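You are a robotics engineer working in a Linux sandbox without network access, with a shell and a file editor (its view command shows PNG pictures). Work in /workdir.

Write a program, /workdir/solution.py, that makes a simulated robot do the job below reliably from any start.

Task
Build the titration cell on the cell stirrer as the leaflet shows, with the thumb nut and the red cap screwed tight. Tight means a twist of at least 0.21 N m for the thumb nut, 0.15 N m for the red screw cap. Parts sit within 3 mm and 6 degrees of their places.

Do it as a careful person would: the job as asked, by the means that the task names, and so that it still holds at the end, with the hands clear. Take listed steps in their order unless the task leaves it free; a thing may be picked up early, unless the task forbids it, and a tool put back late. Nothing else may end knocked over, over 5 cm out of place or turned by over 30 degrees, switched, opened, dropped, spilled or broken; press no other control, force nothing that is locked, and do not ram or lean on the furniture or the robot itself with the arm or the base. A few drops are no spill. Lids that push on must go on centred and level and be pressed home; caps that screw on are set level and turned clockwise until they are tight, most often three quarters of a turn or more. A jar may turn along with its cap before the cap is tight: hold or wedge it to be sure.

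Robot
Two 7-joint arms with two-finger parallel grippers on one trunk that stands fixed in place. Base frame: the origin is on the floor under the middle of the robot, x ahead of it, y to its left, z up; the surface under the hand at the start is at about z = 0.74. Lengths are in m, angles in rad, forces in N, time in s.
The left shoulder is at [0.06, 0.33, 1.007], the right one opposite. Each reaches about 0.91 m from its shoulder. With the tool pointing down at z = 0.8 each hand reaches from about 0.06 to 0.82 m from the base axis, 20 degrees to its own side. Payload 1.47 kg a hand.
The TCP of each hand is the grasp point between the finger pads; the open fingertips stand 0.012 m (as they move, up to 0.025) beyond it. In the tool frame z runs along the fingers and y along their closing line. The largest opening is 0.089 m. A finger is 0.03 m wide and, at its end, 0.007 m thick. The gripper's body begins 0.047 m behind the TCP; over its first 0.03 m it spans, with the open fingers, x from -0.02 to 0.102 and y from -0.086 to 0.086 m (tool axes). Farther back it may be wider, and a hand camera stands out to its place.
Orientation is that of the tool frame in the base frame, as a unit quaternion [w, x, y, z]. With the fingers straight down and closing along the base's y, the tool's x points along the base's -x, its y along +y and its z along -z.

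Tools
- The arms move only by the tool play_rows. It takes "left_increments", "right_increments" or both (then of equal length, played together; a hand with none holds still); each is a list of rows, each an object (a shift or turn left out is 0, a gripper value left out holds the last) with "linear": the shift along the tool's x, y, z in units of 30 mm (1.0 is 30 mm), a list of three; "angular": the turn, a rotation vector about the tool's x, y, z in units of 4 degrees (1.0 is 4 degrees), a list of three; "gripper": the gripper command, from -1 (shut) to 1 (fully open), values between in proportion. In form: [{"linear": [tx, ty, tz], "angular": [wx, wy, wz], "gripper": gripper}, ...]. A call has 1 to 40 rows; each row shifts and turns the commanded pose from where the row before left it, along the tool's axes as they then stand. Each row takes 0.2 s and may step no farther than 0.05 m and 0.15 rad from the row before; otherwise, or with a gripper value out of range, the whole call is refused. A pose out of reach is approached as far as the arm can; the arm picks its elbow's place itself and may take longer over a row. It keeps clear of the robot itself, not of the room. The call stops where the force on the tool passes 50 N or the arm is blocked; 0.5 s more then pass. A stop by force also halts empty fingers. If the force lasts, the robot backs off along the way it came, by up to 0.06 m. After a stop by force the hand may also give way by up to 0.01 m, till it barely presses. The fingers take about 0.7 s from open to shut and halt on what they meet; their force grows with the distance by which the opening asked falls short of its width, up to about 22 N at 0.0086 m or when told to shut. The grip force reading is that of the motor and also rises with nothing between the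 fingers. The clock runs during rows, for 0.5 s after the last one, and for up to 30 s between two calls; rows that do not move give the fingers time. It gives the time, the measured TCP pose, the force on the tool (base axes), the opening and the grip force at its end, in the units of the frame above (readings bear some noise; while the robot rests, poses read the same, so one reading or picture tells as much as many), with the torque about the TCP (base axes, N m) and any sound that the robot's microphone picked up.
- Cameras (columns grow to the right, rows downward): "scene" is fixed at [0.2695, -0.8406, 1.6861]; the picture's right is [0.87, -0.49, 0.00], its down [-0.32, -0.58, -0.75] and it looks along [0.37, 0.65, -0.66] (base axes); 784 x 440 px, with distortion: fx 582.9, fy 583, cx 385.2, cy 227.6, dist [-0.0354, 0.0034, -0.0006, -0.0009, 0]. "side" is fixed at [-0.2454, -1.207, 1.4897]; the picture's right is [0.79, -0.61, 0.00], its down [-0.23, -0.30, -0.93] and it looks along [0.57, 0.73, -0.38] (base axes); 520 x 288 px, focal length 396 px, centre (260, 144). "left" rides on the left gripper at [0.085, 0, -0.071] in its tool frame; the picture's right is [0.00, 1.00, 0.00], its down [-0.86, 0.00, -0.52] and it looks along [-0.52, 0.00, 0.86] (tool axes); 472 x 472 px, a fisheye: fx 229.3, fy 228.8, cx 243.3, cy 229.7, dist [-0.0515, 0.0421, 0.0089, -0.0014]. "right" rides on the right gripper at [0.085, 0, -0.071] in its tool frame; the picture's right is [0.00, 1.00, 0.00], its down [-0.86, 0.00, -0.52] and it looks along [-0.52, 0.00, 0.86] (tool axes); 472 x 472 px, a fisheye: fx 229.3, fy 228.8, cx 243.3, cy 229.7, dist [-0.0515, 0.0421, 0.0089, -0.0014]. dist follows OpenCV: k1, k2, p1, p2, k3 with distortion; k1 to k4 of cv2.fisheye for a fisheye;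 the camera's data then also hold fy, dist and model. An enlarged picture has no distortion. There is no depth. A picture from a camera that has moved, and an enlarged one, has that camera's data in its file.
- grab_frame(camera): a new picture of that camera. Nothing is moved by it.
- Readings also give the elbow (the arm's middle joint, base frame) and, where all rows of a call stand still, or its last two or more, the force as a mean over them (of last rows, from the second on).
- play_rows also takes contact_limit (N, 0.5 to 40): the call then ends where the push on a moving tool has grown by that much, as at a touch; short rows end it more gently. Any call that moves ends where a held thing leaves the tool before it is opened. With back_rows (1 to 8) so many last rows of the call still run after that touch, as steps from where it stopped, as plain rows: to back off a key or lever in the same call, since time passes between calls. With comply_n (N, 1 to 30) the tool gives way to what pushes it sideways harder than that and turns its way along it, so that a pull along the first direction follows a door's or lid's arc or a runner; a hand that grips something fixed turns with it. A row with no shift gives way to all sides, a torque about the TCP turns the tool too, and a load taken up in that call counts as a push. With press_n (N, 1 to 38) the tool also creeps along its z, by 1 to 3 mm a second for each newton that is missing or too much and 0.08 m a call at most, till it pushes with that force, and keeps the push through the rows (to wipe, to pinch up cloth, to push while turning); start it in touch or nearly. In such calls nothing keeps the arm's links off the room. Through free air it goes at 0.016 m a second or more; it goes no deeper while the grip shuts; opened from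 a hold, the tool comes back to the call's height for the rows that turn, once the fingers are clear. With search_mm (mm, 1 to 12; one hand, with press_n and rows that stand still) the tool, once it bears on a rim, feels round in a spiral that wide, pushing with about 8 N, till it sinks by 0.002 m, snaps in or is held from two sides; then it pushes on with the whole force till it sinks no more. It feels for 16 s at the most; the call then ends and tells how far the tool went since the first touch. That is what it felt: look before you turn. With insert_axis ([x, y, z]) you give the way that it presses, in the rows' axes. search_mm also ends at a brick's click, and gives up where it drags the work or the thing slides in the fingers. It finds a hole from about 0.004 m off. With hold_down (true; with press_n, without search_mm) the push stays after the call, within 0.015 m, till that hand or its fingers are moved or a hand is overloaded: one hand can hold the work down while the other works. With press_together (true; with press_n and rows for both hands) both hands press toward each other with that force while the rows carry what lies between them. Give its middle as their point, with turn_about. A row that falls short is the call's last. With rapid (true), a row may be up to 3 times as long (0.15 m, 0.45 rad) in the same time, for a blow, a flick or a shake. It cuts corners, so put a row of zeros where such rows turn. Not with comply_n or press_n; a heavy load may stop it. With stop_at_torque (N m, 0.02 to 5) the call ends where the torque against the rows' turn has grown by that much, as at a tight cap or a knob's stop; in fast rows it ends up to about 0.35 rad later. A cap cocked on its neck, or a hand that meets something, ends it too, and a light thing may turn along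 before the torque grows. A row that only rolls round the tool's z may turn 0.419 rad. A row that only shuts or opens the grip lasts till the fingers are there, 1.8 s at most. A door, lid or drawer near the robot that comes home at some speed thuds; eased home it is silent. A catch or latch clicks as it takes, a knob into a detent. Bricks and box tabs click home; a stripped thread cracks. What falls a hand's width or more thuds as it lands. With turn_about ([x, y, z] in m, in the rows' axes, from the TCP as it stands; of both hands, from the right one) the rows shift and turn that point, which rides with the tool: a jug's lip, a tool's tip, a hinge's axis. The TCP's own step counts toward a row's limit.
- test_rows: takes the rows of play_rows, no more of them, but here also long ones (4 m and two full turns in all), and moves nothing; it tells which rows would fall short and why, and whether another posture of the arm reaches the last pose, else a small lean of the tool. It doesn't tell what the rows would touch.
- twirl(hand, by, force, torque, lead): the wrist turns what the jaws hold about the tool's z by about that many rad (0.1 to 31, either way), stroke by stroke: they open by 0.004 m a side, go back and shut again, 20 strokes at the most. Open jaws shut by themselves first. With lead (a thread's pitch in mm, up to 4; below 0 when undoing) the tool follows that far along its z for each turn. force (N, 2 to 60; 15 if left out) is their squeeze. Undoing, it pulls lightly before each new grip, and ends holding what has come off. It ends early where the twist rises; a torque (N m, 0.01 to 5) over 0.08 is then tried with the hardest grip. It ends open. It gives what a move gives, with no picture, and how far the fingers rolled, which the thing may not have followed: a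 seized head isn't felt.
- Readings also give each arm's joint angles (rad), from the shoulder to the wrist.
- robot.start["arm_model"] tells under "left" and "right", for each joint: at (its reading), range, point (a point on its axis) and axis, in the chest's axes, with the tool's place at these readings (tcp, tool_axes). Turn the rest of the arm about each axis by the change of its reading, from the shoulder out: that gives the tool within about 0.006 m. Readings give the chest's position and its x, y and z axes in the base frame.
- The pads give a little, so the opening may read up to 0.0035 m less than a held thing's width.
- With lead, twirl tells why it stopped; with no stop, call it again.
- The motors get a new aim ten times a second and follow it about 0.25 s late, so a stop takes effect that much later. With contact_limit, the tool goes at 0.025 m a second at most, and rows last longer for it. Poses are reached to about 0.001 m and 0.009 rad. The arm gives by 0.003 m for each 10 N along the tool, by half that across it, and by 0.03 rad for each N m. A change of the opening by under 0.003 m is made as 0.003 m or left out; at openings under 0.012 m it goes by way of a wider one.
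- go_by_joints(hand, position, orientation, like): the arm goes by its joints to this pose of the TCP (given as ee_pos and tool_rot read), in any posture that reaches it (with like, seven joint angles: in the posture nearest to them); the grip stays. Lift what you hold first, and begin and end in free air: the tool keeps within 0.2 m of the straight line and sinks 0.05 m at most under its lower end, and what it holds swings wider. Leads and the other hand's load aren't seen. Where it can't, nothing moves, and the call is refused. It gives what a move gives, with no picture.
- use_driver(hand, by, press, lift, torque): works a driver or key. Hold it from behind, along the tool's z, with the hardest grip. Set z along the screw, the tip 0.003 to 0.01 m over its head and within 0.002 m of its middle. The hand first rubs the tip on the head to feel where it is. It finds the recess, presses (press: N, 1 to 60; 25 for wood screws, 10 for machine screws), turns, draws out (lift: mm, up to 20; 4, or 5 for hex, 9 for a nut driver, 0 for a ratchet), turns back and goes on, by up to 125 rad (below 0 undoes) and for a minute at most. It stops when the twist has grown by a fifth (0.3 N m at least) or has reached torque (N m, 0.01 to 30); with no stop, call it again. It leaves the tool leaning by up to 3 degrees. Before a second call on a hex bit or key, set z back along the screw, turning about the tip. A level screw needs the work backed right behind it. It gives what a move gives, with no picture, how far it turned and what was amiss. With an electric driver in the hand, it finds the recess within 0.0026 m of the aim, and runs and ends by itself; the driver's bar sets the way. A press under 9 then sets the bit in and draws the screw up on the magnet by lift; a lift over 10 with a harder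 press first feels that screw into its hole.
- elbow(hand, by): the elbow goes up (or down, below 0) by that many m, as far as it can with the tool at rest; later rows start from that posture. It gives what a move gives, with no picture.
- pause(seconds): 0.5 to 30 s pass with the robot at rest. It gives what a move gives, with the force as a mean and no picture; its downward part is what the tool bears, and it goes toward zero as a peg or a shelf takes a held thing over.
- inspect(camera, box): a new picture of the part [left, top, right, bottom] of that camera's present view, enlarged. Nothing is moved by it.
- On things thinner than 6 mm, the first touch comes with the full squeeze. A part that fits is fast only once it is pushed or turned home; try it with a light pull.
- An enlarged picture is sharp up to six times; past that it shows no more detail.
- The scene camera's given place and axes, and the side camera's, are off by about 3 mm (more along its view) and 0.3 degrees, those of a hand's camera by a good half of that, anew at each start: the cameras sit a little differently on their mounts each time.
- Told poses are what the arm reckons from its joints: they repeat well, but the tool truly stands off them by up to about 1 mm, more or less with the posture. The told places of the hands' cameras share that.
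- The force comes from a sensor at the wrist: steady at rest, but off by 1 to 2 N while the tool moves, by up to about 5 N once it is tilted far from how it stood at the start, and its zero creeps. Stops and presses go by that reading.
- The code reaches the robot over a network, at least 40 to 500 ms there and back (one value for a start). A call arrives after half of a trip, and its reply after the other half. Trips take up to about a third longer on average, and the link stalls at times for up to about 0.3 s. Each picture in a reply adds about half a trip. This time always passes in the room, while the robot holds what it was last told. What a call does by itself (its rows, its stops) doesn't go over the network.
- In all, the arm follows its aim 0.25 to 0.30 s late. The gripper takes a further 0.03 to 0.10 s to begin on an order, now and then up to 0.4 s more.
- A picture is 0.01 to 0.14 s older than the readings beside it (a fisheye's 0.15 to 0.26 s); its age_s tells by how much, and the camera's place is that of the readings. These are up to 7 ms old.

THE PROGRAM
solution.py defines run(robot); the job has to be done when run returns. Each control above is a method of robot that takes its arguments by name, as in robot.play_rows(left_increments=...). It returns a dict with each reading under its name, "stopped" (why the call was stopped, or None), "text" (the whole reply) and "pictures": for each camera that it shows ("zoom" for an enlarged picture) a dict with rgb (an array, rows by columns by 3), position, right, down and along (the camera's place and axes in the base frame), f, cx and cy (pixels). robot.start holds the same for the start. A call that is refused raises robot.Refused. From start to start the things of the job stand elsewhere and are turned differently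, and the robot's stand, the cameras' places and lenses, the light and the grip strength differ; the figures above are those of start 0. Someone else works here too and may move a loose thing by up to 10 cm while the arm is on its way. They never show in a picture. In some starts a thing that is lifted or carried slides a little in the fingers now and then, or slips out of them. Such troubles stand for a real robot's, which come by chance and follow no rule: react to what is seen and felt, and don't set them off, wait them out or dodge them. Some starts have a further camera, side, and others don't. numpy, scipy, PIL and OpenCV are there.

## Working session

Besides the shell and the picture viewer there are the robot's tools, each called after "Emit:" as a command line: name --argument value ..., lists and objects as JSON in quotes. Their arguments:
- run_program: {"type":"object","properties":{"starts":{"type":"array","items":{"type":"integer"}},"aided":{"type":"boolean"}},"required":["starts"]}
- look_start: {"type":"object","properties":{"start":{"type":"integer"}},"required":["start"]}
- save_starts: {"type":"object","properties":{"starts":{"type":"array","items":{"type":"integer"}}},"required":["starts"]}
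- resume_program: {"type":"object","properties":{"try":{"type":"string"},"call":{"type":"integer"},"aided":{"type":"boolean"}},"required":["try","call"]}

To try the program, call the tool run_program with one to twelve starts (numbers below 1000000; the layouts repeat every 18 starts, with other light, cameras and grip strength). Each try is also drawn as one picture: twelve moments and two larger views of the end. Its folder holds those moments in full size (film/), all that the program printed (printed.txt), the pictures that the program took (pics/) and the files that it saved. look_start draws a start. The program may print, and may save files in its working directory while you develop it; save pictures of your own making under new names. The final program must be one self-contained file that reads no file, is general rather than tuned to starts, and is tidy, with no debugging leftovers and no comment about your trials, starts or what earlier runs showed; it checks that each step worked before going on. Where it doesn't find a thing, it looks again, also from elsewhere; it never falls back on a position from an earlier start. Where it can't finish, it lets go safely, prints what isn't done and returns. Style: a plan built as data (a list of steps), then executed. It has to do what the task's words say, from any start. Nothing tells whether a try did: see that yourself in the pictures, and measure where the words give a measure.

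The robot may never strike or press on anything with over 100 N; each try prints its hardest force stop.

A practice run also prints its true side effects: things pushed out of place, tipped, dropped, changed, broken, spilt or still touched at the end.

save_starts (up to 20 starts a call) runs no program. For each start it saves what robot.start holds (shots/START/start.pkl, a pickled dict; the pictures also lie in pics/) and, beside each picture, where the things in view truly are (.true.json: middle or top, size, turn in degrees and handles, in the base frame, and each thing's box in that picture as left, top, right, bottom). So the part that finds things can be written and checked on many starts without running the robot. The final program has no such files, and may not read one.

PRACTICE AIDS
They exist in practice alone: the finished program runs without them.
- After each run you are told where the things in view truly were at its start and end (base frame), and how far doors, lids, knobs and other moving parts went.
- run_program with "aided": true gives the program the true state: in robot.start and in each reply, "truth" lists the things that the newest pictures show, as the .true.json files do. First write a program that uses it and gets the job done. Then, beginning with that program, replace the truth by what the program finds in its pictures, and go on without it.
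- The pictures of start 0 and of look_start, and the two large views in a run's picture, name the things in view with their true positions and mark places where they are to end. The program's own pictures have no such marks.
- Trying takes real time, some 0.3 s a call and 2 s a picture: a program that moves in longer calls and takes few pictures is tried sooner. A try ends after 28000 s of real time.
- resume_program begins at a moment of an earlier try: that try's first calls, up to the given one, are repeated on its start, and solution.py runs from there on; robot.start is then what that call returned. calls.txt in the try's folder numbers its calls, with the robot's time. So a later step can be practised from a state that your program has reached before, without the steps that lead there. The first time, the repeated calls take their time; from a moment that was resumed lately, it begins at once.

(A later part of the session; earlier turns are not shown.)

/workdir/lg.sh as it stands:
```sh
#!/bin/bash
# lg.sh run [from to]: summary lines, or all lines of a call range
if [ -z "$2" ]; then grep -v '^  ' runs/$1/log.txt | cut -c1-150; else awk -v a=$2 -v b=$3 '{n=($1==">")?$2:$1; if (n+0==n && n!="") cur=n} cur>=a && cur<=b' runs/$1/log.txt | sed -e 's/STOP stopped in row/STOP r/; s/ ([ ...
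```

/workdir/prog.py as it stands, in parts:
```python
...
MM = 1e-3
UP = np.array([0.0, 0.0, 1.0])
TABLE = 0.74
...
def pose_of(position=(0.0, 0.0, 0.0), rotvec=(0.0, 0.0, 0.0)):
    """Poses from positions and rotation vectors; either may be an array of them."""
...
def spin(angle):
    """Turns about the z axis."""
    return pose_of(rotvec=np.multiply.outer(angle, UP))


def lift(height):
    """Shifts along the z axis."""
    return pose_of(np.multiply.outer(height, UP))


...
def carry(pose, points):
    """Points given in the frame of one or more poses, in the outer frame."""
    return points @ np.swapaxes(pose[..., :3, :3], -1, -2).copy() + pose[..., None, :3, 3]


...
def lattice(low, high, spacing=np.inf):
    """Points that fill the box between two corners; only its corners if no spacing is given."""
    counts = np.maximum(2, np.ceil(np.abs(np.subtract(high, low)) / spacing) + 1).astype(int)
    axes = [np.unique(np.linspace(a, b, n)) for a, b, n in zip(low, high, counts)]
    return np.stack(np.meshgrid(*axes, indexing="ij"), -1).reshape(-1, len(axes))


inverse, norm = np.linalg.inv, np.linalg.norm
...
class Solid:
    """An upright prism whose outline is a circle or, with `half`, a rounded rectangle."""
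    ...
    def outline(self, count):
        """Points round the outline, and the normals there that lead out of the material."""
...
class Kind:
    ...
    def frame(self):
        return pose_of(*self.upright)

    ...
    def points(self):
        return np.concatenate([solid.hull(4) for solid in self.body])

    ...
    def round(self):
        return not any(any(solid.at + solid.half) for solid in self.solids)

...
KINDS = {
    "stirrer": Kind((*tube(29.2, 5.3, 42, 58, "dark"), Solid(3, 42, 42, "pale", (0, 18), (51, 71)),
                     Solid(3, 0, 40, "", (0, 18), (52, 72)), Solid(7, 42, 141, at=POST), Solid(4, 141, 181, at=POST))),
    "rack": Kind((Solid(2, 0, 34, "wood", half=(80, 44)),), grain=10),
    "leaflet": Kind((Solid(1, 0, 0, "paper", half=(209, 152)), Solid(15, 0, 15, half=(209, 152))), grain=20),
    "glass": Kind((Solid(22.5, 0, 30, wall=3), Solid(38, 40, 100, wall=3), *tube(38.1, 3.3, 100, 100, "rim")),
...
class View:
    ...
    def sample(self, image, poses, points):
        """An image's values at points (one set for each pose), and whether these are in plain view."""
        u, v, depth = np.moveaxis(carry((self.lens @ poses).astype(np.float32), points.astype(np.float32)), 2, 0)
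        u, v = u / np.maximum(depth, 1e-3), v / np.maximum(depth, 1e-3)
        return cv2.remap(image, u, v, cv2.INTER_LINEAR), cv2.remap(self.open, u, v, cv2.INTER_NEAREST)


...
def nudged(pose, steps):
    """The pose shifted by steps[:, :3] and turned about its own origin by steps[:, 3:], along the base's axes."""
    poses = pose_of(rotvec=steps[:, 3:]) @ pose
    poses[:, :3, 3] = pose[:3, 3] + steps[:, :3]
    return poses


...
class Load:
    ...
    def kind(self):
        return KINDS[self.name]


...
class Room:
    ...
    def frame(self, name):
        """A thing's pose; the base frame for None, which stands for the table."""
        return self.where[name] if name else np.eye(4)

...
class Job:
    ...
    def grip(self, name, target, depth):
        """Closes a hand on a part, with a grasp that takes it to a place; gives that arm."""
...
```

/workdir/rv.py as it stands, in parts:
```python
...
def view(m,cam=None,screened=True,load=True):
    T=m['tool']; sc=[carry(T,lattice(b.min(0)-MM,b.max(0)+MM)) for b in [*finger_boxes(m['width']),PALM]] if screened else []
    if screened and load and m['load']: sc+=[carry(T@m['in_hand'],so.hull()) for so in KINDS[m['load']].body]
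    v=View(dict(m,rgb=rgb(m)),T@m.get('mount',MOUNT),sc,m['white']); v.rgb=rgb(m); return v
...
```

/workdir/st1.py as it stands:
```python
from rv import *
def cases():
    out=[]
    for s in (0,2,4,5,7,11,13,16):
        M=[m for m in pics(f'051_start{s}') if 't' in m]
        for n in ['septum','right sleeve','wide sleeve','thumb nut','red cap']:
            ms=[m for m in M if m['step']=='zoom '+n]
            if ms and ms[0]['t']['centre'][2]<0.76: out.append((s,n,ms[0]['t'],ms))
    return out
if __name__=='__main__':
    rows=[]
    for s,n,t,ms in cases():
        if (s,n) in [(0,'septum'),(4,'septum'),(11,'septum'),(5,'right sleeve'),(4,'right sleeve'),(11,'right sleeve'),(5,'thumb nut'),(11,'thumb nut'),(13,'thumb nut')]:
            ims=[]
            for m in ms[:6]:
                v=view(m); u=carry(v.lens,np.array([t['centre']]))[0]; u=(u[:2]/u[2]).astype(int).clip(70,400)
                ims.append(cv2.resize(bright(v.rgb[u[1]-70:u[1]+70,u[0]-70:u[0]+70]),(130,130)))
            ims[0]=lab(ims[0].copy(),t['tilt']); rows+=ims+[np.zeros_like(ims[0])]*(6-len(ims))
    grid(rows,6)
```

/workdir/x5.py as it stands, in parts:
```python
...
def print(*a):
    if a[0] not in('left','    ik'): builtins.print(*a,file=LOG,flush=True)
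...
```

Emit:
run_program --starts '[15,10,1,4]' --aided true

```text
start 15: the program ran to its end; ended at 1888 s after 972 calls; force stops 0; side effects: none; picture: runs/052_start15/film.png
truly, at the start (base frame, m): cell stirrer middle [0.734, 0.158, 0.831], turned -109.0 degrees; glass cell body middle [0.571, 0.126, 0.79], turned 130.0 degrees; stirring disc middle [0.555, 0.015, 0.745], turned -60.0 degrees; cell lid middle [0.747, 0.328, 0.76], turned 147.0 degrees; rubber septum middle [0.659, -0.266, 0.774], turned -72.0 degrees; wide joint sleeve middle [0.622, -0.152, 0.772], turned -72.0 degrees; narrow joint sleeve middle [0.634, -0.19, 0.772], turned -72.0 degrees; narrow joint sleeve middle [0.647, -0.228, 0.772], turned -72.0 degrees; generator electrode middle [0.649, 0.019, 0.785], turned 33.0 degrees; orange drying tube middle [0.684, -0.174, 0.793], turned -72.0 degrees; black indicator electrode middle [0.696, -0.213, 0.796], turned -72.0 degrees; gas inlet tube middle [0.708, -0.251, 0.794], turned -72.0 degrees; thumb nut middle [0.759, 0.039, 0.748], turned 120.0 degrees; red screw cap middle [0.659, -0.046, 0.751], turned -160.0 degrees; brass spacer middle [0.64, -0.605, 0.748], turned 90.0 degrees; brass spacer middle [0.64, -0.555, 0.748], turned 90.0 degrees
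truly, at the end (base frame, m): cell stirrer middle [0.735, 0.157, 0.831], turned -109.0 degrees; glass cell body middle [0.718, 0.163, 0.832], turned 131.0 degrees; stirring disc middle [0.717, 0.163, 0.791], turned -39.0 degrees; cell lid middle [0.734, 0.158, 0.896], turned -109.0 degrees; rubber septum middle [0.692, 0.172, 0.917], turned -84.0 degrees; wide joint sleeve middle [0.737, 0.156, 0.893], turned -31.0 degrees; narrow joint sleeve middle [0.724, 0.189, 0.893], turned 2.0 degrees; narrow joint sleeve middle [0.708, 0.14, 0.893], turned 45.0 degrees; generator electrode middle [0.738, 0.156, 0.884], turned -83.0 degrees; orange drying tube middle [0.738, 0.156, 0.948], turned -144.0 degrees; black indicator electrode middle [0.724, 0.189, 0.891], turned 19.0 degrees; gas inlet tube middle [0.708, 0.141, 0.889], turned -61.0 degrees; thumb nut middle [0.782, 0.141, 0.918], turned 105.0 degrees; red screw cap middle [0.693, 0.172, 0.916], turned 40.0 degrees
T 662 the black electrode is not to be seen
T 812 the gas tube is not to be seen

start 10: the program ran to its end; ended at 1600 s after 826 calls; force stops 0; side effects: none; picture: runs/052_start10/film.png
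truly, at the start (base frame, m): cell stirrer middle [0.429, 0.28, 0.831], turned 46.0 degrees; glass cell body middle [0.587, 0.06, 0.79], turned 28.0 degrees; stirring disc middle [0.555, -0.069, 0.745], turned 161.0 degrees; cell lid middle [0.77, 0.197, 0.76], turned -121.0 degrees; rubber septum middle [0.648, -0.322, 0.774], turned -83.0 degrees; wide joint sleeve middle [0.633, -0.203, 0.772], turned -83.0 degrees; narrow joint sleeve middle [0.638, -0.242, 0.772], turned -83.0 degrees; narrow joint sleeve middle [0.643, -0.282, 0.772], turned -83.0 degrees; generator electrode middle [0.499, 0.075, 0.785], turned -150.0 degrees; orange drying tube middle [0.69, -0.236, 0.793], turned -83.0 degrees; black indicator electrode middle [0.695, -0.275, 0.796], turned -83.0 degrees; gas inlet tube middle [0.7, -0.315, 0.794], turned -83.0 degrees; thumb nut middle [0.646, -0.096, 0.748], turned 57.0 degrees; red screw cap middle [0.556, -0.215, 0.751], turned -137.0 degrees; brass spacer middle [0.49, -0.655, 0.748], turned 90.0 degrees; brass spacer middle [0.49, -0.605, 0.748], turned 90.0 degrees
truly, at the end (base frame, m): cell stirrer middle [0.429, 0.281, 0.831], turned 46.0 degrees; glass cell body middle [0.442, 0.267, 0.832], turned 44.0 degrees; stirring disc middle [0.442, 0.267, 0.791], turned -151.0 degrees; cell lid middle [0.429, 0.281, 0.896], turned 46.0 degrees; rubber septum middle [0.461, 0.249, 0.917], turned -66.0 degrees; wide joint sleeve middle [0.428, 0.282, 0.893], turned -66.0 degrees; narrow joint sleeve middle [0.427, 0.248, 0.893], turned -87.0 degrees; narrow joint sleeve middle [0.462, 0.285, 0.893], turned 13.0 degrees; generator electrode middle [0.499, 0.075, 0.785], turned -149.0 degrees; orange drying tube middle [0.689,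 -0.236, 0.793], turned -82.0 degrees; black indicator electrode middle [0.695, -0.276, 0.796], turned -82.0 degrees; gas inlet tube middle [0.7, -0.316, 0.794], turned -82.0 degrees; thumb nut middle [0.393, 0.315, 0.918], turned 83.0 degrees; red screw cap middle [0.461, 0.25, 0.916], turned 69.0 degrees
T 169 the fingers did not close on the lid
T 624 the black electrode is not to be seen
T 692 the black electrode is not to be found
T 759 the black electrode is not to be found
T 826 the black electrode is not to be found
Could not fit the black electrode: the black electrode is not to be found.
Not done: fit the black electrode; fit the gas tube; fit the generator; fit the drying tube; take the hands away.

start 1: the program ran to its end; ended at 1457 s after 791 calls; force stops 0; side effects: none; picture: runs/052_start1/film.png
truly, at the start (base frame, m): cell stirrer middle [0.66, -0.01, 0.831], turned 168.0 degrees; glass cell body middle [0.456, 0.172, 0.79], turned -45.0 degrees; stirring disc middle [0.685, 0.284, 0.745], turned 0.0 degrees; cell lid middle [0.597, 0.15, 0.76], turned -77.0 degrees; rubber septum middle [0.585, -0.275, 0.774], turned -105.0 degrees; wide joint sleeve middle [0.617, -0.159, 0.772], turned -105.0 degrees; narrow joint sleeve middle [0.606, -0.198, 0.772], turned -105.0 degrees; narrow joint sleeve middle [0.596, -0.236, 0.772], turned -105.0 degrees; generator electrode middle [0.491, -0.212, 0.785], turned 41.0 degrees; orange drying tube middle [0.657, -0.211, 0.793], turned -105.0 degrees; black indicator electrode middle [0.646, -0.25, 0.796], turned -105.0 degrees; gas inlet tube middle [0.635, -0.289, 0.794], turned -105.0 degrees; thumb nut middle [0.733, 0.21, 0.748], turned 132.0 degrees; red screw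 cap middle [0.53, -0.054, 0.751], turned 21.0 degrees; electrode holder middle [0.626, -0.224, 0.757], turned -105.0 degrees
truly, at the end (base frame, m): cell stirrer middle [0.66, -0.01, 0.831], turned 168.0 degrees; glass cell body middle [0.664, 0.008, 0.832], turned -57.0 degrees; stirring disc middle [0.665, 0.009, 0.791], turned -32.0 degrees; cell lid middle [0.661, -0.009, 0.896], turned 167.0 degrees; rubber septum middle [0.671, 0.034, 0.917], turned -69.0 degrees; wide joint sleeve middle [0.66, -0.012, 0.893], turned -41.0 degrees; narrow joint sleeve middle [0.691, 0.004, 0.893], turned -107.0 degrees; narrow joint sleeve middle [0.641, 0.016, 0.893], turned 162.0 degrees; generator electrode middle [0.491, -0.212, 0.785], turned 41.0 degrees; orange drying tube middle [0.657, -0.212, 0.793], turned -105.0 degrees; black indicator electrode middle [0.691, 0.004, 0.891], turned -124.0 degrees; gas inlet tube middle [0.635, -0.289, 0.794], turned -105.0 degrees; thumb nut middle [0.649, -0.058, 0.918], turned 71.0 degrees; red screw cap middle [0.671, 0.034, 0.916], turned -151.0 degrees
T 190 the gas tube is not to be seen
T 675 the black electrode is not to be seen
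T 791 no layover
T 791 no grasp takes the gas tube to its place
T 791 no grasp takes the gas tube to its place
T 791 no grasp takes the gas tube to its place
Could not fit the gas tube: no grasp takes the gas tube to its place.
Not done: fit the gas tube; fit the generator; fit the drying tube; take the hands away.

start 4: the program ran to its end; ended at 2438 s after 1404 calls; force stops 0; side effects: none; picture: runs/052_start4/film.png
truly, at the start (base frame, m): cell stirrer middle [0.386, -0.149, 0.831], turned 114.0 degrees; glass cell body middle [0.383, 0.099, 0.79], turned 38.0 degrees; stirring disc middle [0.608, 0.143, 0.745], turned 132.0 degrees; cell lid middle [0.469, 0.301, 0.76], turned -99.0 degrees; rubber septum middle [0.565, -0.304, 0.774], turned -99.0 degrees; wide joint sleeve middle [0.582, -0.185, 0.772], turned -99.0 degrees; narrow joint sleeve middle [0.576, -0.225, 0.772], turned -99.0 degrees; narrow joint sleeve middle [0.571, -0.265, 0.772], turned -99.0 degrees; generator electrode middle [0.678, -0.075, 0.785], turned 149.0 degrees; orange drying tube middle [0.628, -0.233, 0.793], turned -99.0 degrees; black indicator electrode middle [0.622, -0.272, 0.796], turned -99.0 degrees; gas inlet tube middle [0.616, -0.312, 0.794], turned -99.0 degrees; thumb nut middle [0.407, -0.036, 0.748], turned 164.0 degrees; red screw cap middle [0.605, 0.025, 0.751], turned -106.0 degrees; electrode holder middle [0.599, -0.249, 0.757], turned -99.0 degrees; turntable knob middle [0.5, -0.495, 0.748], turned 90.0 degrees
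truly, at the end (base frame, m): cell stirrer middle [0.386, -0.149, 0.831], turned 114.0 degrees; glass cell body middle [0.402, -0.142, 0.832], turned 12.0 degrees; stirring disc middle [0.403, -0.141, 0.791], turned 97.0 degrees; cell lid middle [0.386, -0.149, 0.896], turned 114.0 degrees; rubber septum middle [0.426, -0.131, 0.917], turned -102.0 degrees; wide joint sleeve middle [0.383, -0.151, 0.893], turned -83.0 degrees; narrow joint sleeve middle [0.415, -0.163, 0.893], turned -94.0 degrees; narrow joint sleeve middle [0.394, -0.117, 0.893], turned -178.0 degrees; generator electrode middle [0.383, -0.151, 0.884], turned 162.0 degrees; orange drying tube middle [0.522, 0.045, 0.751], turned -74.0 degrees; black indicator electrode middle [0.416, -0.163, 0.891], turned -103.0 degrees; gas inlet tube middle [0.394, -0.118, 0.889], turned -129.0 degrees; thumb nut middle [0.34, -0.17, 0.918], turned 50.0 degrees; red screw cap middle [0.426, -0.131, 0.916], turned 39.0 degrees
T 79 the glass does not go in
T 210 the gas tube is not to be seen
T 283 the gas tube is not to be found
T 860 the black electrode is not to be seen
T 1009 the gas tube is not seen in its place
T 1176 the generator does not stay where it is seen
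T 1250 the generator does not stay where it is seen
T 1324 the generator does not stay where it is seen
T 1398 the generator does not stay where it is seen
Could not fit the drying tube: the generator does not stay where it is seen.
Not done: fit the drying tube; take the hands away.
```

```bash
cd /workdir; ./lg.sh 052_start10 | sed -n '/fit the black/,$p' | head -50; echo; ./lg.sh 052_start1 | sed -n '/centre the disc/,/fit the lid/p' | head -60
```

```text
== fit the black electrode call 570
> LAYOVER black electrode [493.0, 39.0, 744.0] [-0.0, -1.0, 0.05] cost 5.1 cpu 23
> plan black electrode right cost 2.8 lean -72 head -160 p[-19.6, -7.1, 90.1] cpu 0.7
> 578 measure black electrode score 0.00/0.00 moved [-9.0, -9.0] head -159 err [-10.3, -9.2, 0.0] tilt 0 
> 581 measure black electrode score 0.00/0.00 moved [-9.0, -9.0] head -159 err [-10.3, -9.2, 0.0] tilt 0 
> 584 search rack 0.79 moved [2.0, 1.0] cpu 0.4 err [1.5, -0.0, -0.0] tilt 0 yaw 0.1
> SEEK black electrode [696.0, -275.2, 744.0] err [1.0, 0.8, -0.0] tilt 0
> plan black electrode right cost 2.8 lean -72 head -160 p[-19.6, -7.1, 90.1] cpu 0.7
> 588 measure black electrode score 0.00/0.00 moved [-9.0, -9.0] head -160 err [-8.0, -8.2, -0.0] tilt 0 
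> 591 measure black electrode score 0.00/0.00 moved [-9.0, -9.0] head -160 err [-8.0, -8.2, -0.0] tilt 0 
> 594 search rack 0.79 moved [0.0, -0.0] cpu 0.4 err [1.9, -0.0, -0.0] tilt 0 yaw -0.1
> SEEK black electrode [696.4, -275.2, 744.0] err [1.4, 0.8, -0.0] tilt 0
> plan black electrode right cost 2.8 lean -72 head -160 p[-19.6, -7.1, 90.1] cpu 0.7
> 598 measure black electrode score 0.00/0.00 moved [-9.0, -9.0] head -159 err [-7.6, -8.2, -0.0] tilt 0 
> 601 measure black electrode score 0.00/0.00 moved [-9.0, -9.0] head -159 err [-7.6, -8.2, -0.0] tilt 0 
> 604 search rack 0.79 moved [0.0, 0.0] cpu 0.4 err [1.9, -0.0, -0.0] tilt 0 yaw -0.1
> SEEK black electrode [696.4, -275.2, 744.0] err [1.4, 0.8, 0.0] tilt 0
> plan black electrode right cost 2.8 lean -72 head -160 p[-19.6, -7.1, 90.1] cpu 0.7
> 608 measure black electrode score 0.00/0.00 moved [-9.0, -9.0] head -159 err [-7.6, -8.2, 0.0] tilt 0 
> 611 measure black electrode score 0.00/0.00 moved [-9.0, -9.0] head -159 err [-7.6, -8.2, 0.0] tilt 0 
> 614 search rack 0.79 moved [0.0, 0.0] cpu 0.4 err [2.1, 0.3, -0.0] tilt 0 yaw 0.1
> SEEK black electrode [696.6, -274.8, 744.0] err [1.6, 1.2, -0.0] tilt 0
> plan black electrode right cost 2.8 lean -72 head -160 p[-19.6, -7.1, 90.1] cpu 1.0
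> 618 measure black electrode score 0.00/0.00 moved [-9.0, -9.0] head -159 err [-7.4, -7.8, -0.0] tilt 0 
> 621 measure black electrode score 0.00/0.00 moved [-9.0, -9.0] head -159 err [-7.4, -7.8, -0.0] tilt 0 
> 624 search rack 0.79 moved [-1.0, 0.0] cpu 0.5 err [1.5, 0.4, -0.0] tilt 0 yaw -0.2
> SEEK black electrode [696.0, -274.9, 744.0] err [1.0, 1.1, -0.0] tilt 0
!! TROUBLE 624 the black electrode is not to be seen
> 624 RECOVERED
== fit the black electrode call 624
> 647 FALLEN 0.30 toppled black electrode [623.8, -187.9, 740.0]
> 669 FALLEN 0.33 toppled black electrode [509.2, 275.4, 740.0]
> 692 FALLEN 0.30 black electrode [528.8, -467.3, 740.0]
! retrieve Trouble: the black electrode is not to be found
!! TROUBLE 692 the black electrode is not to be found
> 692 RECOVERED
== fit the black electrode call 692
> 714 FALLEN 0.30 toppled black electrode [509.9, 274.5, 740.0]
> 736 FALLEN 0.31 toppled black electrode [510.8, 279.3, 740.0]
> 759 FALLEN 0.30 black electrode [639.4, -453.5, 740.0]
! retrieve Trouble: the black electrode is not to be found
!! TROUBLE 759 the black electrode is not to be found
> 759 RECOVERED
== fit the black electrode call 759
> 781 FALLEN 0.30 toppled black electrode [512.0, 281.2, 740.0]
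> 803 FALLEN 0.34 toppled black electrode [511.2, 278.7, 740.0]
> 826 FALLEN 0.31 toppled black electrode [625.2, -187.4, 740.0]
! retrieve Trouble: the black electrode is not to be found
!! TROUBLE 826 the black electrode is not to be found
> 826 RECOVERED

== centre the disc call 131
> 134 measure glass score 0.84/0.88 moved [-0.0, -0.1] head -32 err [0.8, 0.1, -0.0] tilt 0 
> 136 offset disc [0.6, 1.9] fit 0.91 err [-0.5, -0.0, -0.0] tilt 0
> LAYOVER gas tube [436.0, 97.0, 744.0] [-0.0, -1.0, 0.05] cost 7.1 cpu 25
> plan gas tube right cost 2.6 lean -72 head -150 p[-18.2, -10.5, 90.6] cpu 0.9
> 144 measure gas tube score 0.00/0.00 moved [-9.0, -9.0] head -150 err [-8.6, -8.4, 0.0] tilt 0 
> 147 measure gas tube score 0.00/0.00 moved [-9.0, -9.0] head -150 err [-8.6, -8.4, 0.0] tilt 0 
> 150 search rack 0.83 moved [0.0, -1.0] cpu 0.5 err [0.8, -0.5, 0.0] tilt 0 yaw 179.9
> SEEK gas tube [636.3, -289.2, 744.0] err [1.3, -0.2, 0.0] tilt 0
> plan gas tube right cost 2.6 lean -72 head -150 p[-18.2, -10.5, 90.6] cpu 1.0
> 154 measure gas tube score 0.00/0.00 moved [-9.0, -9.0] head -149 err [-7.7, -9.2, 0.0] tilt 0 
> 157 measure gas tube score 0.00/0.00 moved [-9.0, -9.0] head -150 err [-7.7, -9.2, 0.0] tilt 0 
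> 160 search rack 0.82 moved [-0.0, 1.0] cpu 0.4 err [0.3, -0.0, 0.0] tilt 0 yaw 179.9
> SEEK gas tube [635.8, -288.7, 744.0] err [0.8, 0.3, 0.0] tilt 0
> plan gas tube right cost 2.6 lean -72 head -150 p[-18.2, -10.5, 90.6] cpu 0.9
> 164 measure gas tube score 0.00/0.00 moved [-9.0, -9.0] head -149 err [-8.2, -8.7, 0.0] tilt 0 
> 167 measure gas tube score 0.00/0.00 moved [-9.0, -9.0] head -149 err [-8.2, -8.7, 0.0] tilt 0 
> 170 search rack 0.83 moved [0.0, -0.0] cpu 0.5 err [0.4, -0.4, 0.0] tilt 0 yaw -180.0
> SEEK gas tube [636.0, -289.1, 744.0] err [1.0, -0.1, 0.0] tilt 0
> plan gas tube right cost 2.6 lean -72 head -150 p[-18.2, -10.5, 90.6] cpu 1.0
> 174 measure gas tube score 0.00/0.00 moved [-9.0, -9.0] head -150 err [-8.0, -9.1, 0.0] tilt 0 
> 177 measure gas tube score 0.00/0.00 moved [-9.0, -9.0] head -150 err [-8.0, -9.1, 0.0] tilt 0 
> 180 search rack 0.83 moved [1.0, 0.0] cpu 0.4 err [1.1, -0.3, 0.0] tilt 0 yaw 179.8
> SEEK gas tube [636.4, -289.1, 744.0] err [1.4, -0.1, 0.0] tilt 0
> plan gas tube right cost 2.6 lean -72 head -150 p[-18.2, -10.5, 90.6] cpu 1.0
> 184 measure gas tube score 0.00/0.00 moved [-9.0, -9.0] head -150 err [-7.6, -9.1, 0.0] tilt 0 
> 187 measure gas tube score 0.00/0.00 moved [-9.0, -9.0] head -149 err [-7.6, -9.1, 0.0] tilt 0 
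> 190 search rack 0.83 moved [-0.0, -1.0] cpu 0.4 err [0.6, -0.9, -0.0] tilt 0 yaw 179.9
> SEEK gas tube [636.1, -289.6, 744.0] err [1.1, -0.6, -0.0] tilt 0
!! TROUBLE 190 the gas tube is not to be seen
> 190 RECOVERED
== centre the disc call 190
> 193 measure glass score 0.80/0.80 moved [-0.5, 0.8] head 11 err [0.4, 0.8, -0.0] tilt 0 
> 195 offset disc [0.7, 1.0] fit 0.94 err [-0.9, -0.2, -0.0] tilt 0
> 197 RECOVERED
== fit the lid call 197
```

```bash
cd /workdir; ./lg.sh 052_start4 | sed -n '/fit the glass/,/fit the disc/p' | head -30; ./lg.sh 052_start4 66 80 170 | head -24; for s in 15 4 1; do echo "--- $s"; ./lg.sh 052_start$s | sed -n '/fit the black/,$p' | grep -v "score 0.00/0.00\|search rack\|SEEK\|RECOVERED" | uniq | cut -c1-165 | awk '!/^> plan/ || !seen[substr($0,1,50)]++' | head -44; done
```

```text
== fit the glass call 59
> plan glass right cost 0.3 lean 0 head 50 p[0.0, 0.0, 89.0] cpu 1.0
> 66 measure glass score 0.91/0.94 moved [1.1, 1.4] head 50 err [0.1, 0.0, 0.0] tilt 0 
> seating lean 0 head 24 p[401.2, -141.6, 870.8] cost 0.2
> 74 measure stirrer score 0.60/0.76 moved [1.7, 0.0] head 24 err [0.3, -0.0, -0.0] tilt 0 yaw 0.3 | hold err [2.2, -0.2, 22.1] tilt 1
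> 79 lower short 20.5 False
!! TROUBLE 79 the glass does not go in
> seating lean 0 head 50 p[383.4, 99.0, 828.8] cost 0.2
> 82 lower short 20.7 False
> 84 RECOVERED
== fit the glass call 84
> plan glass right cost 0.3 lean 0 head 50 p[0.0, 0.0, 89.0] cpu 1.1
> 91 measure glass score 0.92/0.95 moved [-1.5, -0.0] head 50 err [-0.2, -0.2, -0.0] tilt 0 
> seating lean 0 head 24 p[403.2, -141.5, 870.9] cost 0.2
> 99 measure stirrer score 0.62/0.77 moved [-0.2, 0.4] head 24 err [0.2, 0.3, 0.0] tilt 0 yaw 0.7 | hold err [-0.1, 0.7, 0.7] tilt 0
> 103 lower short -0.0 True
> 107 measure glass score 0.65/0.73 moved [0.6, -0.1] head 24 err [0.2, -0.4, 0.0] tilt 0 
== fit the disc call 107
> 66 measure glass score 0.91/0.94 moved [1.1, 1.4] head 50 err [0.1, 0.0, 0.0] tilt 0 
  67 t104 r play1  p[383.1, 98.4, 877.2] d[-0.0, -0.6, 0.2] F[-0.1, -0.1, 0.0] T[0.03, -0.02, 0.01] w86.1/0  
  68 t106 r play6 {'conta': 6.0} p[383.4, 98.9, 846.9] d[0.3, -0.1, -0.1] F[-0.1, -0.2, 0.0] T[0.02, -0.02, 0.01] w86.1/0  
  69 t108 r play7 {'conta': 6.0} p[383.7, 98.7, 828.4] d[0.6, -0.3, -0.6] F[-0.2, -0.1, 0.1] T[0.01, -0.03, 0.02] w86.1/0  
  70 t110 r play1 {'grip': 0.0} p[383.4, 99.0, 828.8] d[0.3, -0.0, -0.2] F[-0.1, -0.2, 0.1] T[0.03, -0.02, 0.0] w76.0/28  
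  71 t111 r play3  p[383.4, 99.5, 850.1] d[0.3, 0.5, 1.1] F[-0.1, 0.1, 1.6] T[-0.01, -0.06, 0.0] w76.0/28  
> seating lean 0 head 24 p[401.2, -141.6, 870.8] cost 0.2
  72 t113 r go_b  p[398.3, -208.9, 936.4] d F[-0.1, 0.3, -1.4] T[-0.02, -0.01, 0.0] w76.0/28  
  73 t114 r paus  p[398.2, -209.1, 936.9] d[0.0, -0.4, 0.1] F[-0.1, 0.1, -1.4] T[0.0, -0.02, 0.0] w76.0/28  
> 74 measure stirrer score 0.60/0.76 moved [1.7, 0.0] head 24 err [0.3, -0.0, -0.0] tilt 0 yaw 0.3 | hold err [2.2, -0.2, 22.1] tilt 1
  75 t115 r go_b  p[402.8, -141.4, 906.3] d F[0.0, -0.2, -1.7] T[0.03, -0.01, 0.0] w76.0/28  
  76 t117 r play6 {'conta': 5.0} p[403.9, -141.6, 892.4] d[1.0, 0.0, 11.6] F[0.7, 0.0, 0.5] T[-0.04, -0.13, 0.02] w76.0/28 STOP r 6 touch
  77 t134 r play8 {'press': 8, 'searc': 4} p[402.0, -141.4, 891.4] d[-1.9, 0.2, -1.0] F[0.7, 0.2, 6.3] T[-0.1, 0.0, 0.01] w76.0/28  the right tool went since the first to
  78 t135 r play10 {'conta': 5.0} p[402.4, -141.4, 891.3] d[0.4, 0.0, 28.5] F[0.8, -0.7, 0.4] T[-0.14, -0.08, -0.01] w76.0/28 STOP r 3 touch
  79 t136 r play1  p[400.2, -142.1, 891.9] d[-2.2, -0.7, -0.3] F[2.5, -1.0, -1.6] T[-0.11, -0.24, 0.0] w76.0/28  
> 79 lower short 20.5 False
!! TROUBLE 79 the glass does not go in
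  80 t137 r play2  p[399.7, -141.6, 907.1] d[-0.5, 0.5, 0.2] F[-0.2, -0.2, -1.6] T[0.03, -0.02, 0.0] w76.0/28  
> seating lean 0 head 50 p[383.4, 99.0, 828.8] cost 0.2
--- 15
== fit the black electrode call 608
> LAYOVER black electrode [493.0, 79.0, 744.0] [-0.0, -1.0, 0.05] cost 6.7 cpu 21
> plan black electrode right cost 2.7 lean -72 head -160 p[-19.6, -7.1, 90.1] cpu 0.9
!! TROUBLE 662 the black electrode is not to be seen
== fit the black electrode call 662
> 685 FALLEN 0.32 toppled black electrode [697.1, 231.2, 740.0]
> 707 FALLEN 0.49 black electrode [697.2, -211.0, 740.0]
> 730 FALLEN 0.32 toppled black electrode [694.0, 230.9, 740.0]
> 730 RETRIEVED black electrode cpu 180.7
> plan black electrode left cost 2.6 lean 40 head -60 p[-4.6, 7.9, 103.4] cpu 0.5
> 738 measure black electrode score 0.84/0.79 moved [-2.6, -1.1] head -60 err [-0.3, 1.0, -4.0] tilt 0 
> seating lean 40 head 32 p[714.4, 184.2, 941.6] cost 0.6
> 747 measure left sleeve score 1.00/1.00 moved [1.0, 0.5] head 31 err [-0.7, 0.6, -0.0] tilt 0 | hold err [-0.1, 0.4, -3.8] tilt 0
> 754 lower short -3.9 True
> 758 measure black electrode score 0.85/0.61 moved [0.3, 0.0] head 32 err [-0.5, 0.6, -0.0] tilt 0 
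== fit the gas tube call 758
> LAYOVER gas tube [569.0, -0.0, 744.0] [-1.0, 0.0, 0.05] cost 5.0 cpu 22
> plan gas tube right cost 2.6 lean -72 head -160 p[-19.8, -7.2, 90.6] cpu 0.7
!! TROUBLE 812 the gas tube is not to be seen
== fit the gas tube call 812
> 835 FALLEN 0.45 gas tube [691.7, -251.3, 740.0]
> 857 FALLEN 0.61 gas tube [708.1, -250.3, 740.0]
> 857 RETRIEVED gas tube cpu 114.3
> plan gas tube right cost 2.9 lean 40 head 40 p[-9.7, -8.1, 101.4] cpu 0.5
> 864 measure gas tube score 0.96/0.96 moved [-1.1, -0.8] head 40 err [0.0, -0.2, -4.0] tilt 0 
> seating lean 40 head 52 p[699.7, 131.5, 940.8] cost 0.9
> 872 measure right sleeve score 1.00/1.00 moved [-0.4, -1.5] head 52 err [-0.1, -0.3, -0.0] tilt 0 | hold err [-0.7, -0.2, -3.6] tilt 0
> 880 lower short -4.1 True
> 884 measure gas tube score 0.96/0.96 moved [1.1, 1.0] head 52 err [-0.0, -0.3, -0.0] tilt 0 
== fit the generator call 884
> LAYOVER generator [426.0, 39.0, 748.0] [0.86, -0.5, 0.05] cost 6.2 cpu 24
> plan generator left cost 2.2 lean 62 head 50 p[-11.7, -13.9, 82.8] cpu 1.0
> 893 measure generator score 0.79/0.82 moved [0.8, 0.3] head 50 err [-0.3, 0.8, 0.0] tilt 0 
> seating lean -25 head -30 p[496.5, -2.3, 770.7] cost 0.3
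> 901 lower short -0.0 True
> plan generator left cost 4.0 lean 62 head 0 p[-17.0, 0.0, 103.8] cpu 1.2
> 910 measure toppled generator score 0.39/0.41 moved [-4.0, 2.6] head -30 cen [-4.5, 3.7, 0.8] tilt 87/87 
> seating lean 62 head -69 p[730.2, 172.8, 943.9] cost 0.9
> 918 measure wide sleeve score 0.99/1.00 moved [0.1, 0.6] head -68 err [-0.2, 0.2, -0.0] tilt 0 | hold err [-0.9, 1.1, -5.0] tilt 1
> 926 lower short -4.9 True
> 930 measure generator score 0.59/0.66 moved [0.3, -0.7] head -69 err [0.1, -0.5, -0.0] tilt 0 
== fit the drying tube call 930
> LAYOVER drying tube [465.0, 16.0, 751.0] [0.87, -0.5, 0.0] cost 4.3 cpu 19
> plan drying tube left cost 2.2 lean 65 head 0 p[-19.9, 0.0, 45.6] cpu 0.7
--- 4
== fit the black electrode call 807
> LAYOVER black electrode [591.0, 40.0, 744.0] [-1.0, 0.0, 0.05] cost 5.1 cpu 37
> plan black electrode right cost 2.9 lean -72 head -160 p[-19.6, -7.1, 90.1] cpu 0.9
> plan black electrode right cost 3.1 lean -72 head -160 p[-19.6, -7.1, 90.1] cpu 0.9
> plan black electrode right cost 3.0 lean -72 head -160 p[-19.6, -7.1, 90.1] cpu 0.9
!! TROUBLE 860 the black electrode is not to be seen
== fit the black electrode call 860
> 883 FALLEN 0.36 black electrode [623.4, -272.1, 740.0]
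> 905 FALLEN 0.37 toppled black electrode [467.2, -154.3, 740.0]
> 928 FALLEN 0.45 black electrode [623.5, -271.6, 740.0]
> 928 RETRIEVED black electrode cpu 182.9
> plan black electrode right cost 1.0 lean 0 head 80 p[0.0, 0.0, 99.0] cpu 0.9
> 935 measure black electrode score 0.60/0.72 moved [-2.3, -3.4] head 80 err [-0.9, -3.0, -4.0] tilt 0 
> seating lean -0 head 75 p[415.4, -163.2, 937.7] cost 0.6
> 943 measure left sleeve score 0.99/1.00 moved [0.2, -0.6] head 75 err [0.6, -1.0, -0.0] tilt 0 | hold err [-0.9, -3.1, -3.6] tilt 0
> 950 lower short -3.9 True
> 954 measure black electrode score 0.54/0.54 moved [-0.2, 0.7] head 75 err [-0.6, -0.4, -0.0] tilt 0 
== fit the gas tube call 954
> LAYOVER gas tube [578.0, 2.0, 744.0] [-0.86, 0.5, 0.05] cost 4.7 cpu 37
> plan gas tube right cost 2.6 lean -62 head -170 p[-22.1, -3.9, 85.8] cpu 0.9
> 964 measure gas tube score 0.52/0.62 moved [5.8, 3.9] head -170 err [5.6, 0.6, -4.0] tilt 0 
> seating lean 25 head -30 p[504.6, 43.9, 770.8] cost 0.5
> 974 lower short -1.7 True
> plan gas tube left cost 2.2 lean -82 head 180 p[-19.1, -0.0, 89.2] cpu 2.5
> 985 measure toppled gas tube score 0.80/0.93 moved [-5.2, 2.9] head -30 cen [-1.6, 0.3, -0.4] tilt 87/87 
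> seating lean -82 head 154 p[375.9, -109.6, 928.4] cost 0.3
> 994 measure right sleeve score 1.00/1.00 moved [-0.4, 0.5] head 155 err [-0.5, 0.7, -0.0] tilt 0 | hold err [-0.9, -0.1, 2.7] tilt 0
> 999 lower short 2.5 True
!! TROUBLE 1009 the gas tube is not seen in its place
== fit the gas tube call 1009
> plan gas tube left cost 1.1 lean 0 head -140 p[3.4, 2.9, 97.0] cpu 1.2
> 1012 search stirrer 0.33 moved [42.0, 3.0] cpu 0.1 err [42.3, 3.4, -0.0] tilt 0 yaw 143.1
> 1016 measure gas tube score 0.77/0.77 moved [0.8, -0.2] head -25 err [-0.8, 0.5, -0.0] tilt 0 
> seating lean -0 head -25 p[390.0, -115.5, 935.7] cost 0.4
> 1024 measure right sleeve score 0.98/1.00 moved [-0.5, 0.1] head -25 err [-1.3, -0.4, -0.0] tilt 0 | hold err [-0.7, 0.8, 0.3] tilt 0
> 1029 lower short 0.1 True
> 1033 measure gas tube score 0.77/0.77 moved [-0.4, -0.2] head -25 err [-0.7, 0.4, -0.0] tilt 0 
== fit the generator call 1033
> LAYOVER generator [511.0, -37.0, 748.0] [0.0, 1.0, 0.05] cost 5.8 cpu 36
> plan generator left cost 2.2 lean -62 head 170 p[-17.4, 3.1, 91.8] cpu 0.8
> 1040 measure generator score 0.16/0.29 moved [8.8, -0.3] head 171 err [6.9, -1.5, 0.0] tilt 0 
> 1043 measure generator score 0.86/0.89 moved [0.7, 1.3] head 171 err [-1.2, 0.2, 0.0] tilt 0 
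> seating lean 25 head -90 p[511.3, 53.9, 771.5] cost 0.5
> 1053 lower short 0.3 True
--- 1
== fit the black electrode call 622
> LAYOVER black electrode [495.0, -69.0, 744.0] [-0.5, 0.86, 0.05] cost 5.5 cpu 26
> plan black electrode right cost 2.4 lean -72 head -160 p[-19.6, -7.1, 90.1] cpu 0.9
> 625 search generator 0.19 moved [-2.0, -2.0] cpu 0.0 err [-2.0, -1.6, 0.0] tilt 0
!! TROUBLE 675 the black electrode is not to be seen
== fit the black electrode call 675
> 698 FALLEN 0.43 black electrode [647.4, -249.9, 740.0]
> 720 FALLEN 0.32 toppled black electrode [640.5, 76.4, 740.0]
> 743 FALLEN 0.49 black electrode [648.7, -250.1, 740.0]
> 743 RETRIEVED black electrode cpu 186.9
> plan black electrode left cost 2.3 lean 35 head -40 p[-5.3, 4.5, 103.6] cpu 0.5
> 751 measure black electrode score 0.78/0.79 moved [-3.2, 0.3] head -40 err [-0.5, 0.2, -4.0] tilt 0 
> seating lean 35 head -54 p[686.0, 10.9, 942.8] cost 0.5
> 760 measure left sleeve score 1.00/1.00 moved [0.6, -0.5] head -54 err [-0.2, -0.4, -0.0] tilt 0 | hold err [-0.2, 0.2, -3.8] tilt 0
> 765 lower short -4.1 True
> 769 measure black electrode score 0.77/0.66 moved [0.4, -0.5] head -54 err [0.2, 0.1, -0.0] tilt 0 
== fit the gas tube call 769
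> 791 FALLEN 0.63 toppled gas tube [689.0, 33.5, 740.0]
> 791 RETRIEVED gas tube cpu 56.4
!! TROUBLE 791 no layover
== fit the gas tube call 791
! plan_layover Trouble: no grasp takes the gas tube to its place
!! TROUBLE 791 no grasp takes the gas tube to its place
== fit the gas tube call 791
! plan_layover Trouble: no grasp takes the gas tube to its place
!! TROUBLE 791 no grasp takes the gas tube to its place
== fit the gas tube call 791
! plan_layover Trouble: no grasp takes the gas tube to its place
!! TROUBLE 791 no grasp takes the gas tube to its place
```

```bash
cd /workdir
cat > st2.py <<'EOF'
from st1 import *
P=dict(k=6,tw=2.0,tau=0.35,prior=0.4)
class Contours:
    shade='colour'
    def __init__(s,solids,frame):
        s.solids,s.frame=solids,frame; pts=[];tan=[]
        for so in solids:
            rim,normal=so.outline(int(2*so.radius)+4)
            for z in (so.bottom,so.top):
                pts.append(np.c_[rim,np.full(len(rim),z*MM)]); tan.append(np.cross(np.c_[normal,np.zeros(len(rim))],UP))
            if not so.hole:
                zs=np.arange(so.bottom+1.5,so.top,3)
                for y in (-so.radius,so.radius): pts.append(MM*np.c_[0*zs,0*zs+y,zs]); tan.append(np.tile(UP,(len(zs),1)))
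        s.points,s.tangents=np.concatenate(pts).astype(np.float32),np.concatenate(tan).astype(np.float32)
    def probes(s,eyes,scale):
        eyes=carry(inverse(s.frame),eyes); turns=spin(np.arctan2(eyes[:,1],eyes[:,0]))
        sight=np.c_[norm(eyes[:,:2],axis=1),0*eyes[:,0],eyes[:,2]].astype(np.float32)[:,None]-s.points
        sight/=norm(sight,axis=2,keepdims=True)
        x,y,z=np.moveaxis(s.points[:,None]/MM+sight[:,:,None]*np.array([1.5,4,8,14],np.float32)[:,None],3,0); r=np.hypot(x,y)
        hidden=np.any([(r<so.radius-0.3)&(z>so.bottom+0.3)&(z<so.top-0.3) for so in s.solids if not so.hole],(0,3))
        n=np.cross(s.tangents,sight); n/=norm(n,axis=2,keepdims=True)+1e-6
        return [carry(s.frame@turns,s.points+st*n) for st in (-scale,scale)],~hidden
def like(views,c,poses,scale,raw=False):
    total,seen=np.zeros(len(poses)),np.zeros(len(poses))
    for v in views:
        px=carry(v.lens,poses[:,:3,3]); blur=max(0.5,round(0.8*scale*v.focal/np.median(px[:,2]))/2)
        if ('c',blur) not in v.shades: v.shades['c',blur]=cv2.GaussianBlur(np.dstack([v.light,P['tw']*v.tint.real,P['tw']*v.tint.imag]).astype(np.float32),(0,0),blur)
        eye=np.einsum("nji,nj->ni",poses[:,:3,:3],v.eye-poses[:,:3,3]); pr,vis=c.probes(eye,scale)
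        (a,sa),(b,sb)=(v.sample(v.shades['c',blur],poses,p) for p in pr); w=sa*sb*vis
        total+=((np.tanh(P['k']*norm(a-b,axis=2))-P['tau'])*w).sum(1); seen+=w.sum(1)
    return (total,seen) if raw else total/(seen+P['prior']*len(c.points))
def frame_of(kind,tilt):
    f=pose_of(rotvec=(0,np.radians(tilt),0))@lift(-(kind.grip.floor+kind.grip.top)/2*MM)
    return lift(-carry(f,kind.points)[:,2].min())@f
def climb(views,c,pose,ways,scales):
    steps=np.array(list(itertools.product((0,-1,1),repeat=len(ways))))@ways
    for sc in scales:
        for stride in (sc/2,sc/5):
            for _ in range(6):
                ps=nudged(pose,steps*stride); s=like(views,c,ps,sc); pose=ps[s.argmax()]
                if s.argmax()==0: break
    return pose,s.max()
def fit(views,kind,solids,tilt,at):
    c=Contours(solids,frame_of(kind,tilt)); rnd=tilt%180==0
    yaws=np.zeros(1) if rnd else np.arange(0,6.28,0.35)
    ps=(pose_of(np.c_[lattice(at-0.006,at+0.006,0.00301),np.full(25,TABLE)])[:,None]@spin(yaws)).reshape(-1,4,4)
    s=like(views,c,ps,2.5*MM); ways=np.eye(6)[:2] if rnd else np.eye(6)[[0,1,5]]/[[1],[1],[0.012]]
    out=[]
    for _ in range(1 if rnd else 3):
        p=ps[s.argmax()]; s[ps[:,:3,0]@p[:3,0]>0.7]=-9; out.append(climb(views,c,p,ways,P.get('scales',(1.8*MM,1.0*MM))))
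    p,sc=max(out,key=lambda o:o[1]); return p,sc,c
FALLS={'septum':(0,58,90,180),'right sleeve':(0,74,90,180),'wide sleeve':(0,78,90,180),'thumb nut':(0,90,180),'red cap':(0,90,180)}
SOL={n:KINDS[n].solids for n in FALLS}
if __name__=='__main__':
  C=cases()
  for s,n,t,ms in C:
    if n in('wide sleeve','red cap') and s>4: continue
    V=[view(m) for m in ms]; t0=time.time(); r={}
    for tilt in FALLS[n]:
        p,sc,c=fit(V,KINDS[n],SOL[n],tilt,np.array(t['centre'][:2])); tot,seen=like(V,c,p[None],1*MM,True); r[tilt]=(sc,tot[0])
    best=max(r,key=lambda k:r[k][0]); b2=max(r,key=lambda k:r[k][1])
    print(s,n[:7],t['tilt'],len(V),'OK ' if best==t['tilt'] else 'BAD','OK ' if b2==t['tilt'] else 'BAD',' '.join(f"{k}:{a:.2f}/{b:.0f}" for k,(a,b) in r.items()),f"{time.time()-t0:.0f}s",flush=True)
EOF
python st2.py
```

```text
0 septum 180 5 OK  OK  0:0.32/74 58:0.28/71 90:0.29/88 180:0.38/128 0s
0 right s 74 4 OK  OK  0:0.23/53 74:0.46/135 90:0.30/97 180:0.28/91 0s
0 wide sl 0 4 OK  BAD 0:0.45/135 78:0.30/113 90:0.30/122 180:0.36/157 0s
0 thumb n 0 4 OK  OK  0:0.45/96 90:0.27/73 180:0.24/77 0s
0 red cap 0 4 OK  OK  0:0.57/270 90:0.41/160 180:0.54/168 0s
2 septum 90 3 OK  OK  0:0.27/42 58:0.29/52 90:0.40/72 180:0.31/67 0s
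2 right s 0 5 OK  BAD 0:0.44/118 74:0.29/100 90:0.26/84 180:0.34/124 0s
2 thumb n 0 4 OK  OK  0:0.50/134 90:0.29/98 180:0.26/108 0s
2 red cap 0 4 OK  OK  0:0.57/273 90:0.41/175 180:0.53/165 0s
4 septum 58 6 OK  OK  0:0.28/78 58:0.41/134 90:0.27/102 180:0.26/102 0s
4 right s 0 6 OK  BAD 0:0.47/167 74:0.27/119 90:0.25/110 180:0.35/169 1s
4 wide sl 0 4 OK  BAD 0:0.47/144 78:0.29/106 90:0.29/120 180:0.38/167 0s
4 thumb n 90 4 OK  OK  0:0.29/79 90:0.48/173 180:0.29/123 0s
4 red cap 0 6 OK  OK  0:0.57/394 90:0.41/241 180:0.56/246 0s
5 septum 58 3 OK  OK  0:0.36/57 58:0.41/67 90:0.31/55 180:0.20/42 0s
5 right s 180 5 OK  OK  0:0.22/54 74:0.27/79 90:0.26/80 180:0.37/125 0s
5 thumb n 180 4 OK  OK  0:0.44/119 90:0.32/120 180:0.45/189 0s
7 septum 58 3 OK  OK  0:0.25/39 58:0.37/71 90:0.23/52 180:0.23/53 0s
7 right s 0 4 OK  BAD 0:0.39/93 74:0.24/64 90:0.26/72 180:0.33/110 0s
7 thumb n 0 5 OK  OK  0:0.46/151 90:0.24/108 180:0.27/136 0s
11 septum 90 6 OK  OK  0:0.23/63 58:0.24/78 90:0.34/122 180:0.25/96 0s
11 right s 90 4 OK  OK  0:0.24/56 74:0.23/74 90:0.40/125 180:0.26/88 0s
11 thumb n 0 4 OK  OK  0:0.49/132 90:0.31/113 180:0.28/120 0s
13 septum 58 2 OK  OK  0:0.25/29 58:0.37/58 90:0.28/42 180:0.29/45 0s
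13 right s 0 6 OK  BAD 0:0.47/166 74:0.29/124 90:0.28/132 180:0.36/173 0s
13 thumb n 90 4 OK  OK  0:0.38/102 90:0.49/176 180:0.32/136 0s
16 right s 0 5 OK  BAD 0:0.39/94 74:0.24/71 90:0.25/79 180:0.34/113 0s
16 thumb n 0 4 OK  OK  0:0.48/129 90:0.24/91 180:0.22/90 0s
```

```bash
cd /workdir; cat > st3.py <<'EOF'
from st2 import *
H={'thumb nut':(Solid(4.3,0,15.5,hole=True),),'red cap':(Solid(5,19,22,hole=True),Solid(10.5,0.5,19,hole=True)),'right sleeve':(Solid(5.2,0,21,hole=True),),'wide sleeve':(Solid(9.2,0,21,hole=True),),'septum':()}
C=[(s,n,t,[view(m) for m in ms]) for s,n,t,ms in cases() if not(n in('wide sleeve','red cap') and s>4)]
def run(holes):
    M={};T=[]
    for s,n,t,V in C:
        for v in V: v.shades={}
        r={tilt:fit(V,KINDS[n],SOL[n]+(H[n] if holes else ()),tilt,np.array(t['centre'][:2]))[1] for tilt in FALLS[n]}
        T.append(r[t['tilt']]); m=r.pop(t['tilt'])-max(r.values()); M.setdefault(n[:3],[]).append(m)
    return f"true {min(T):.2f}..{max(T):.2f} "+' '.join(f"{k} {min(v):.2f}/{np.mean(v):.2f}" for k,v in M.items())
base=dict(P)
for ch in eval(sys.argv[1]):
    P.clear(); P.update(base); P.update(ch); print(ch,run(ch.get('holes',1)),flush=True)
EOF
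(python st3.py "[{'holes':0},{},{'k':10},{'k':4},{'tw':4},{'tw':1},{'prior':0.1},{'prior':1.0}]" > st_a.txt &) ; python st3.py "[{'scales':(1.5e-3,0.7e-3)},{'scales':(1.5e-3,0.7e-3),'k':10},{'scales':(1.5e-3,0.7e-3),'k':16},{'scales':(1.5e-3,0.5e-3),'k':12},{'scales':(1.5e-3,0.7e-3),'k':10,'tw':4},{'scales':(1.5e-3,0.7e-3),'k':10,'prior':1.0},{'scales':(1.5e-3,0.7e-3),'k':10,'tau':0.2}]"; sleep 5; cat st_a.txt
```

```text
{'scales': (0.0015, 0.0007)} true 0.28..0.54 sep 0.07/0.11 rig 0.07/0.13 wid 0.15/0.16 thu 0.05/0.19 red 0.11/0.12
{'scales': (0.0015, 0.0007), 'k': 10} true 0.40..0.57 sep 0.06/0.09 rig 0.06/0.11 wid 0.11/0.12 thu 0.04/0.16 red 0.09/0.10
{'scales': (0.0015, 0.0007), 'k': 16} true 0.41..0.58 sep 0.01/0.06 rig 0.04/0.08 wid 0.07/0.07 thu -0.08/0.10 red 0.07/0.08
{'scales': (0.0015, 0.0005), 'k': 12} true 0.37..0.56 sep 0.06/0.10 rig 0.05/0.12 wid 0.13/0.13 thu 0.06/0.17 red 0.09/0.11
{'scales': (0.0015, 0.0007), 'k': 10, 'tw': 4} true 0.45..0.58 sep 0.04/0.08 rig 0.05/0.10 wid 0.09/0.09 thu 0.05/0.12 red 0.06/0.07
{'scales': (0.0015, 0.0007), 'k': 10, 'prior': 1.0} true 0.31..0.49 sep 0.02/0.07 rig 0.04/0.08 wid 0.08/0.08 thu 0.06/0.12 red 0.09/0.10
{'scales': (0.0015, 0.0007), 'k': 10, 'tau': 0.2} true 0.53..0.70 sep 0.06/0.09 rig 0.06/0.11 wid 0.11/0.11 thu 0.05/0.16 red 0.09/0.11
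{'holes': 0} true 0.34..0.57 sep 0.05/0.09 rig 0.05/0.11 wid 0.09/0.09 thu 0.01/0.16 red 0.01/0.03
{} true 0.34..0.56 sep 0.05/0.09 rig 0.06/0.10 wid 0.11/0.12 thu 0.00/0.17 red 0.08/0.10
{'k': 10} true 0.45..0.57 sep 0.04/0.07 rig 0.03/0.07 wid 0.06/0.07 thu 0.00/0.13 red 0.06/0.07
{'k': 4} true 0.23..0.54 sep 0.06/0.09 rig 0.03/0.10 wid 0.12/0.13 thu 0.01/0.19 red 0.10/0.11
{'tw': 4} true 0.43..0.57 sep 0.04/0.09 rig 0.06/0.10 wid 0.09/0.10 thu 0.01/0.15 red 0.06/0.07
{'tw': 1} true 0.26..0.54 sep -0.01/0.06 rig 0.02/0.09 wid 0.12/0.12 thu -0.00/0.19 red 0.11/0.12
{'prior': 0.1} true 0.37..0.61 sep 0.06/0.10 rig 0.07/0.12 wid 0.15/0.15 thu -0.02/0.20 red 0.08/0.09
```

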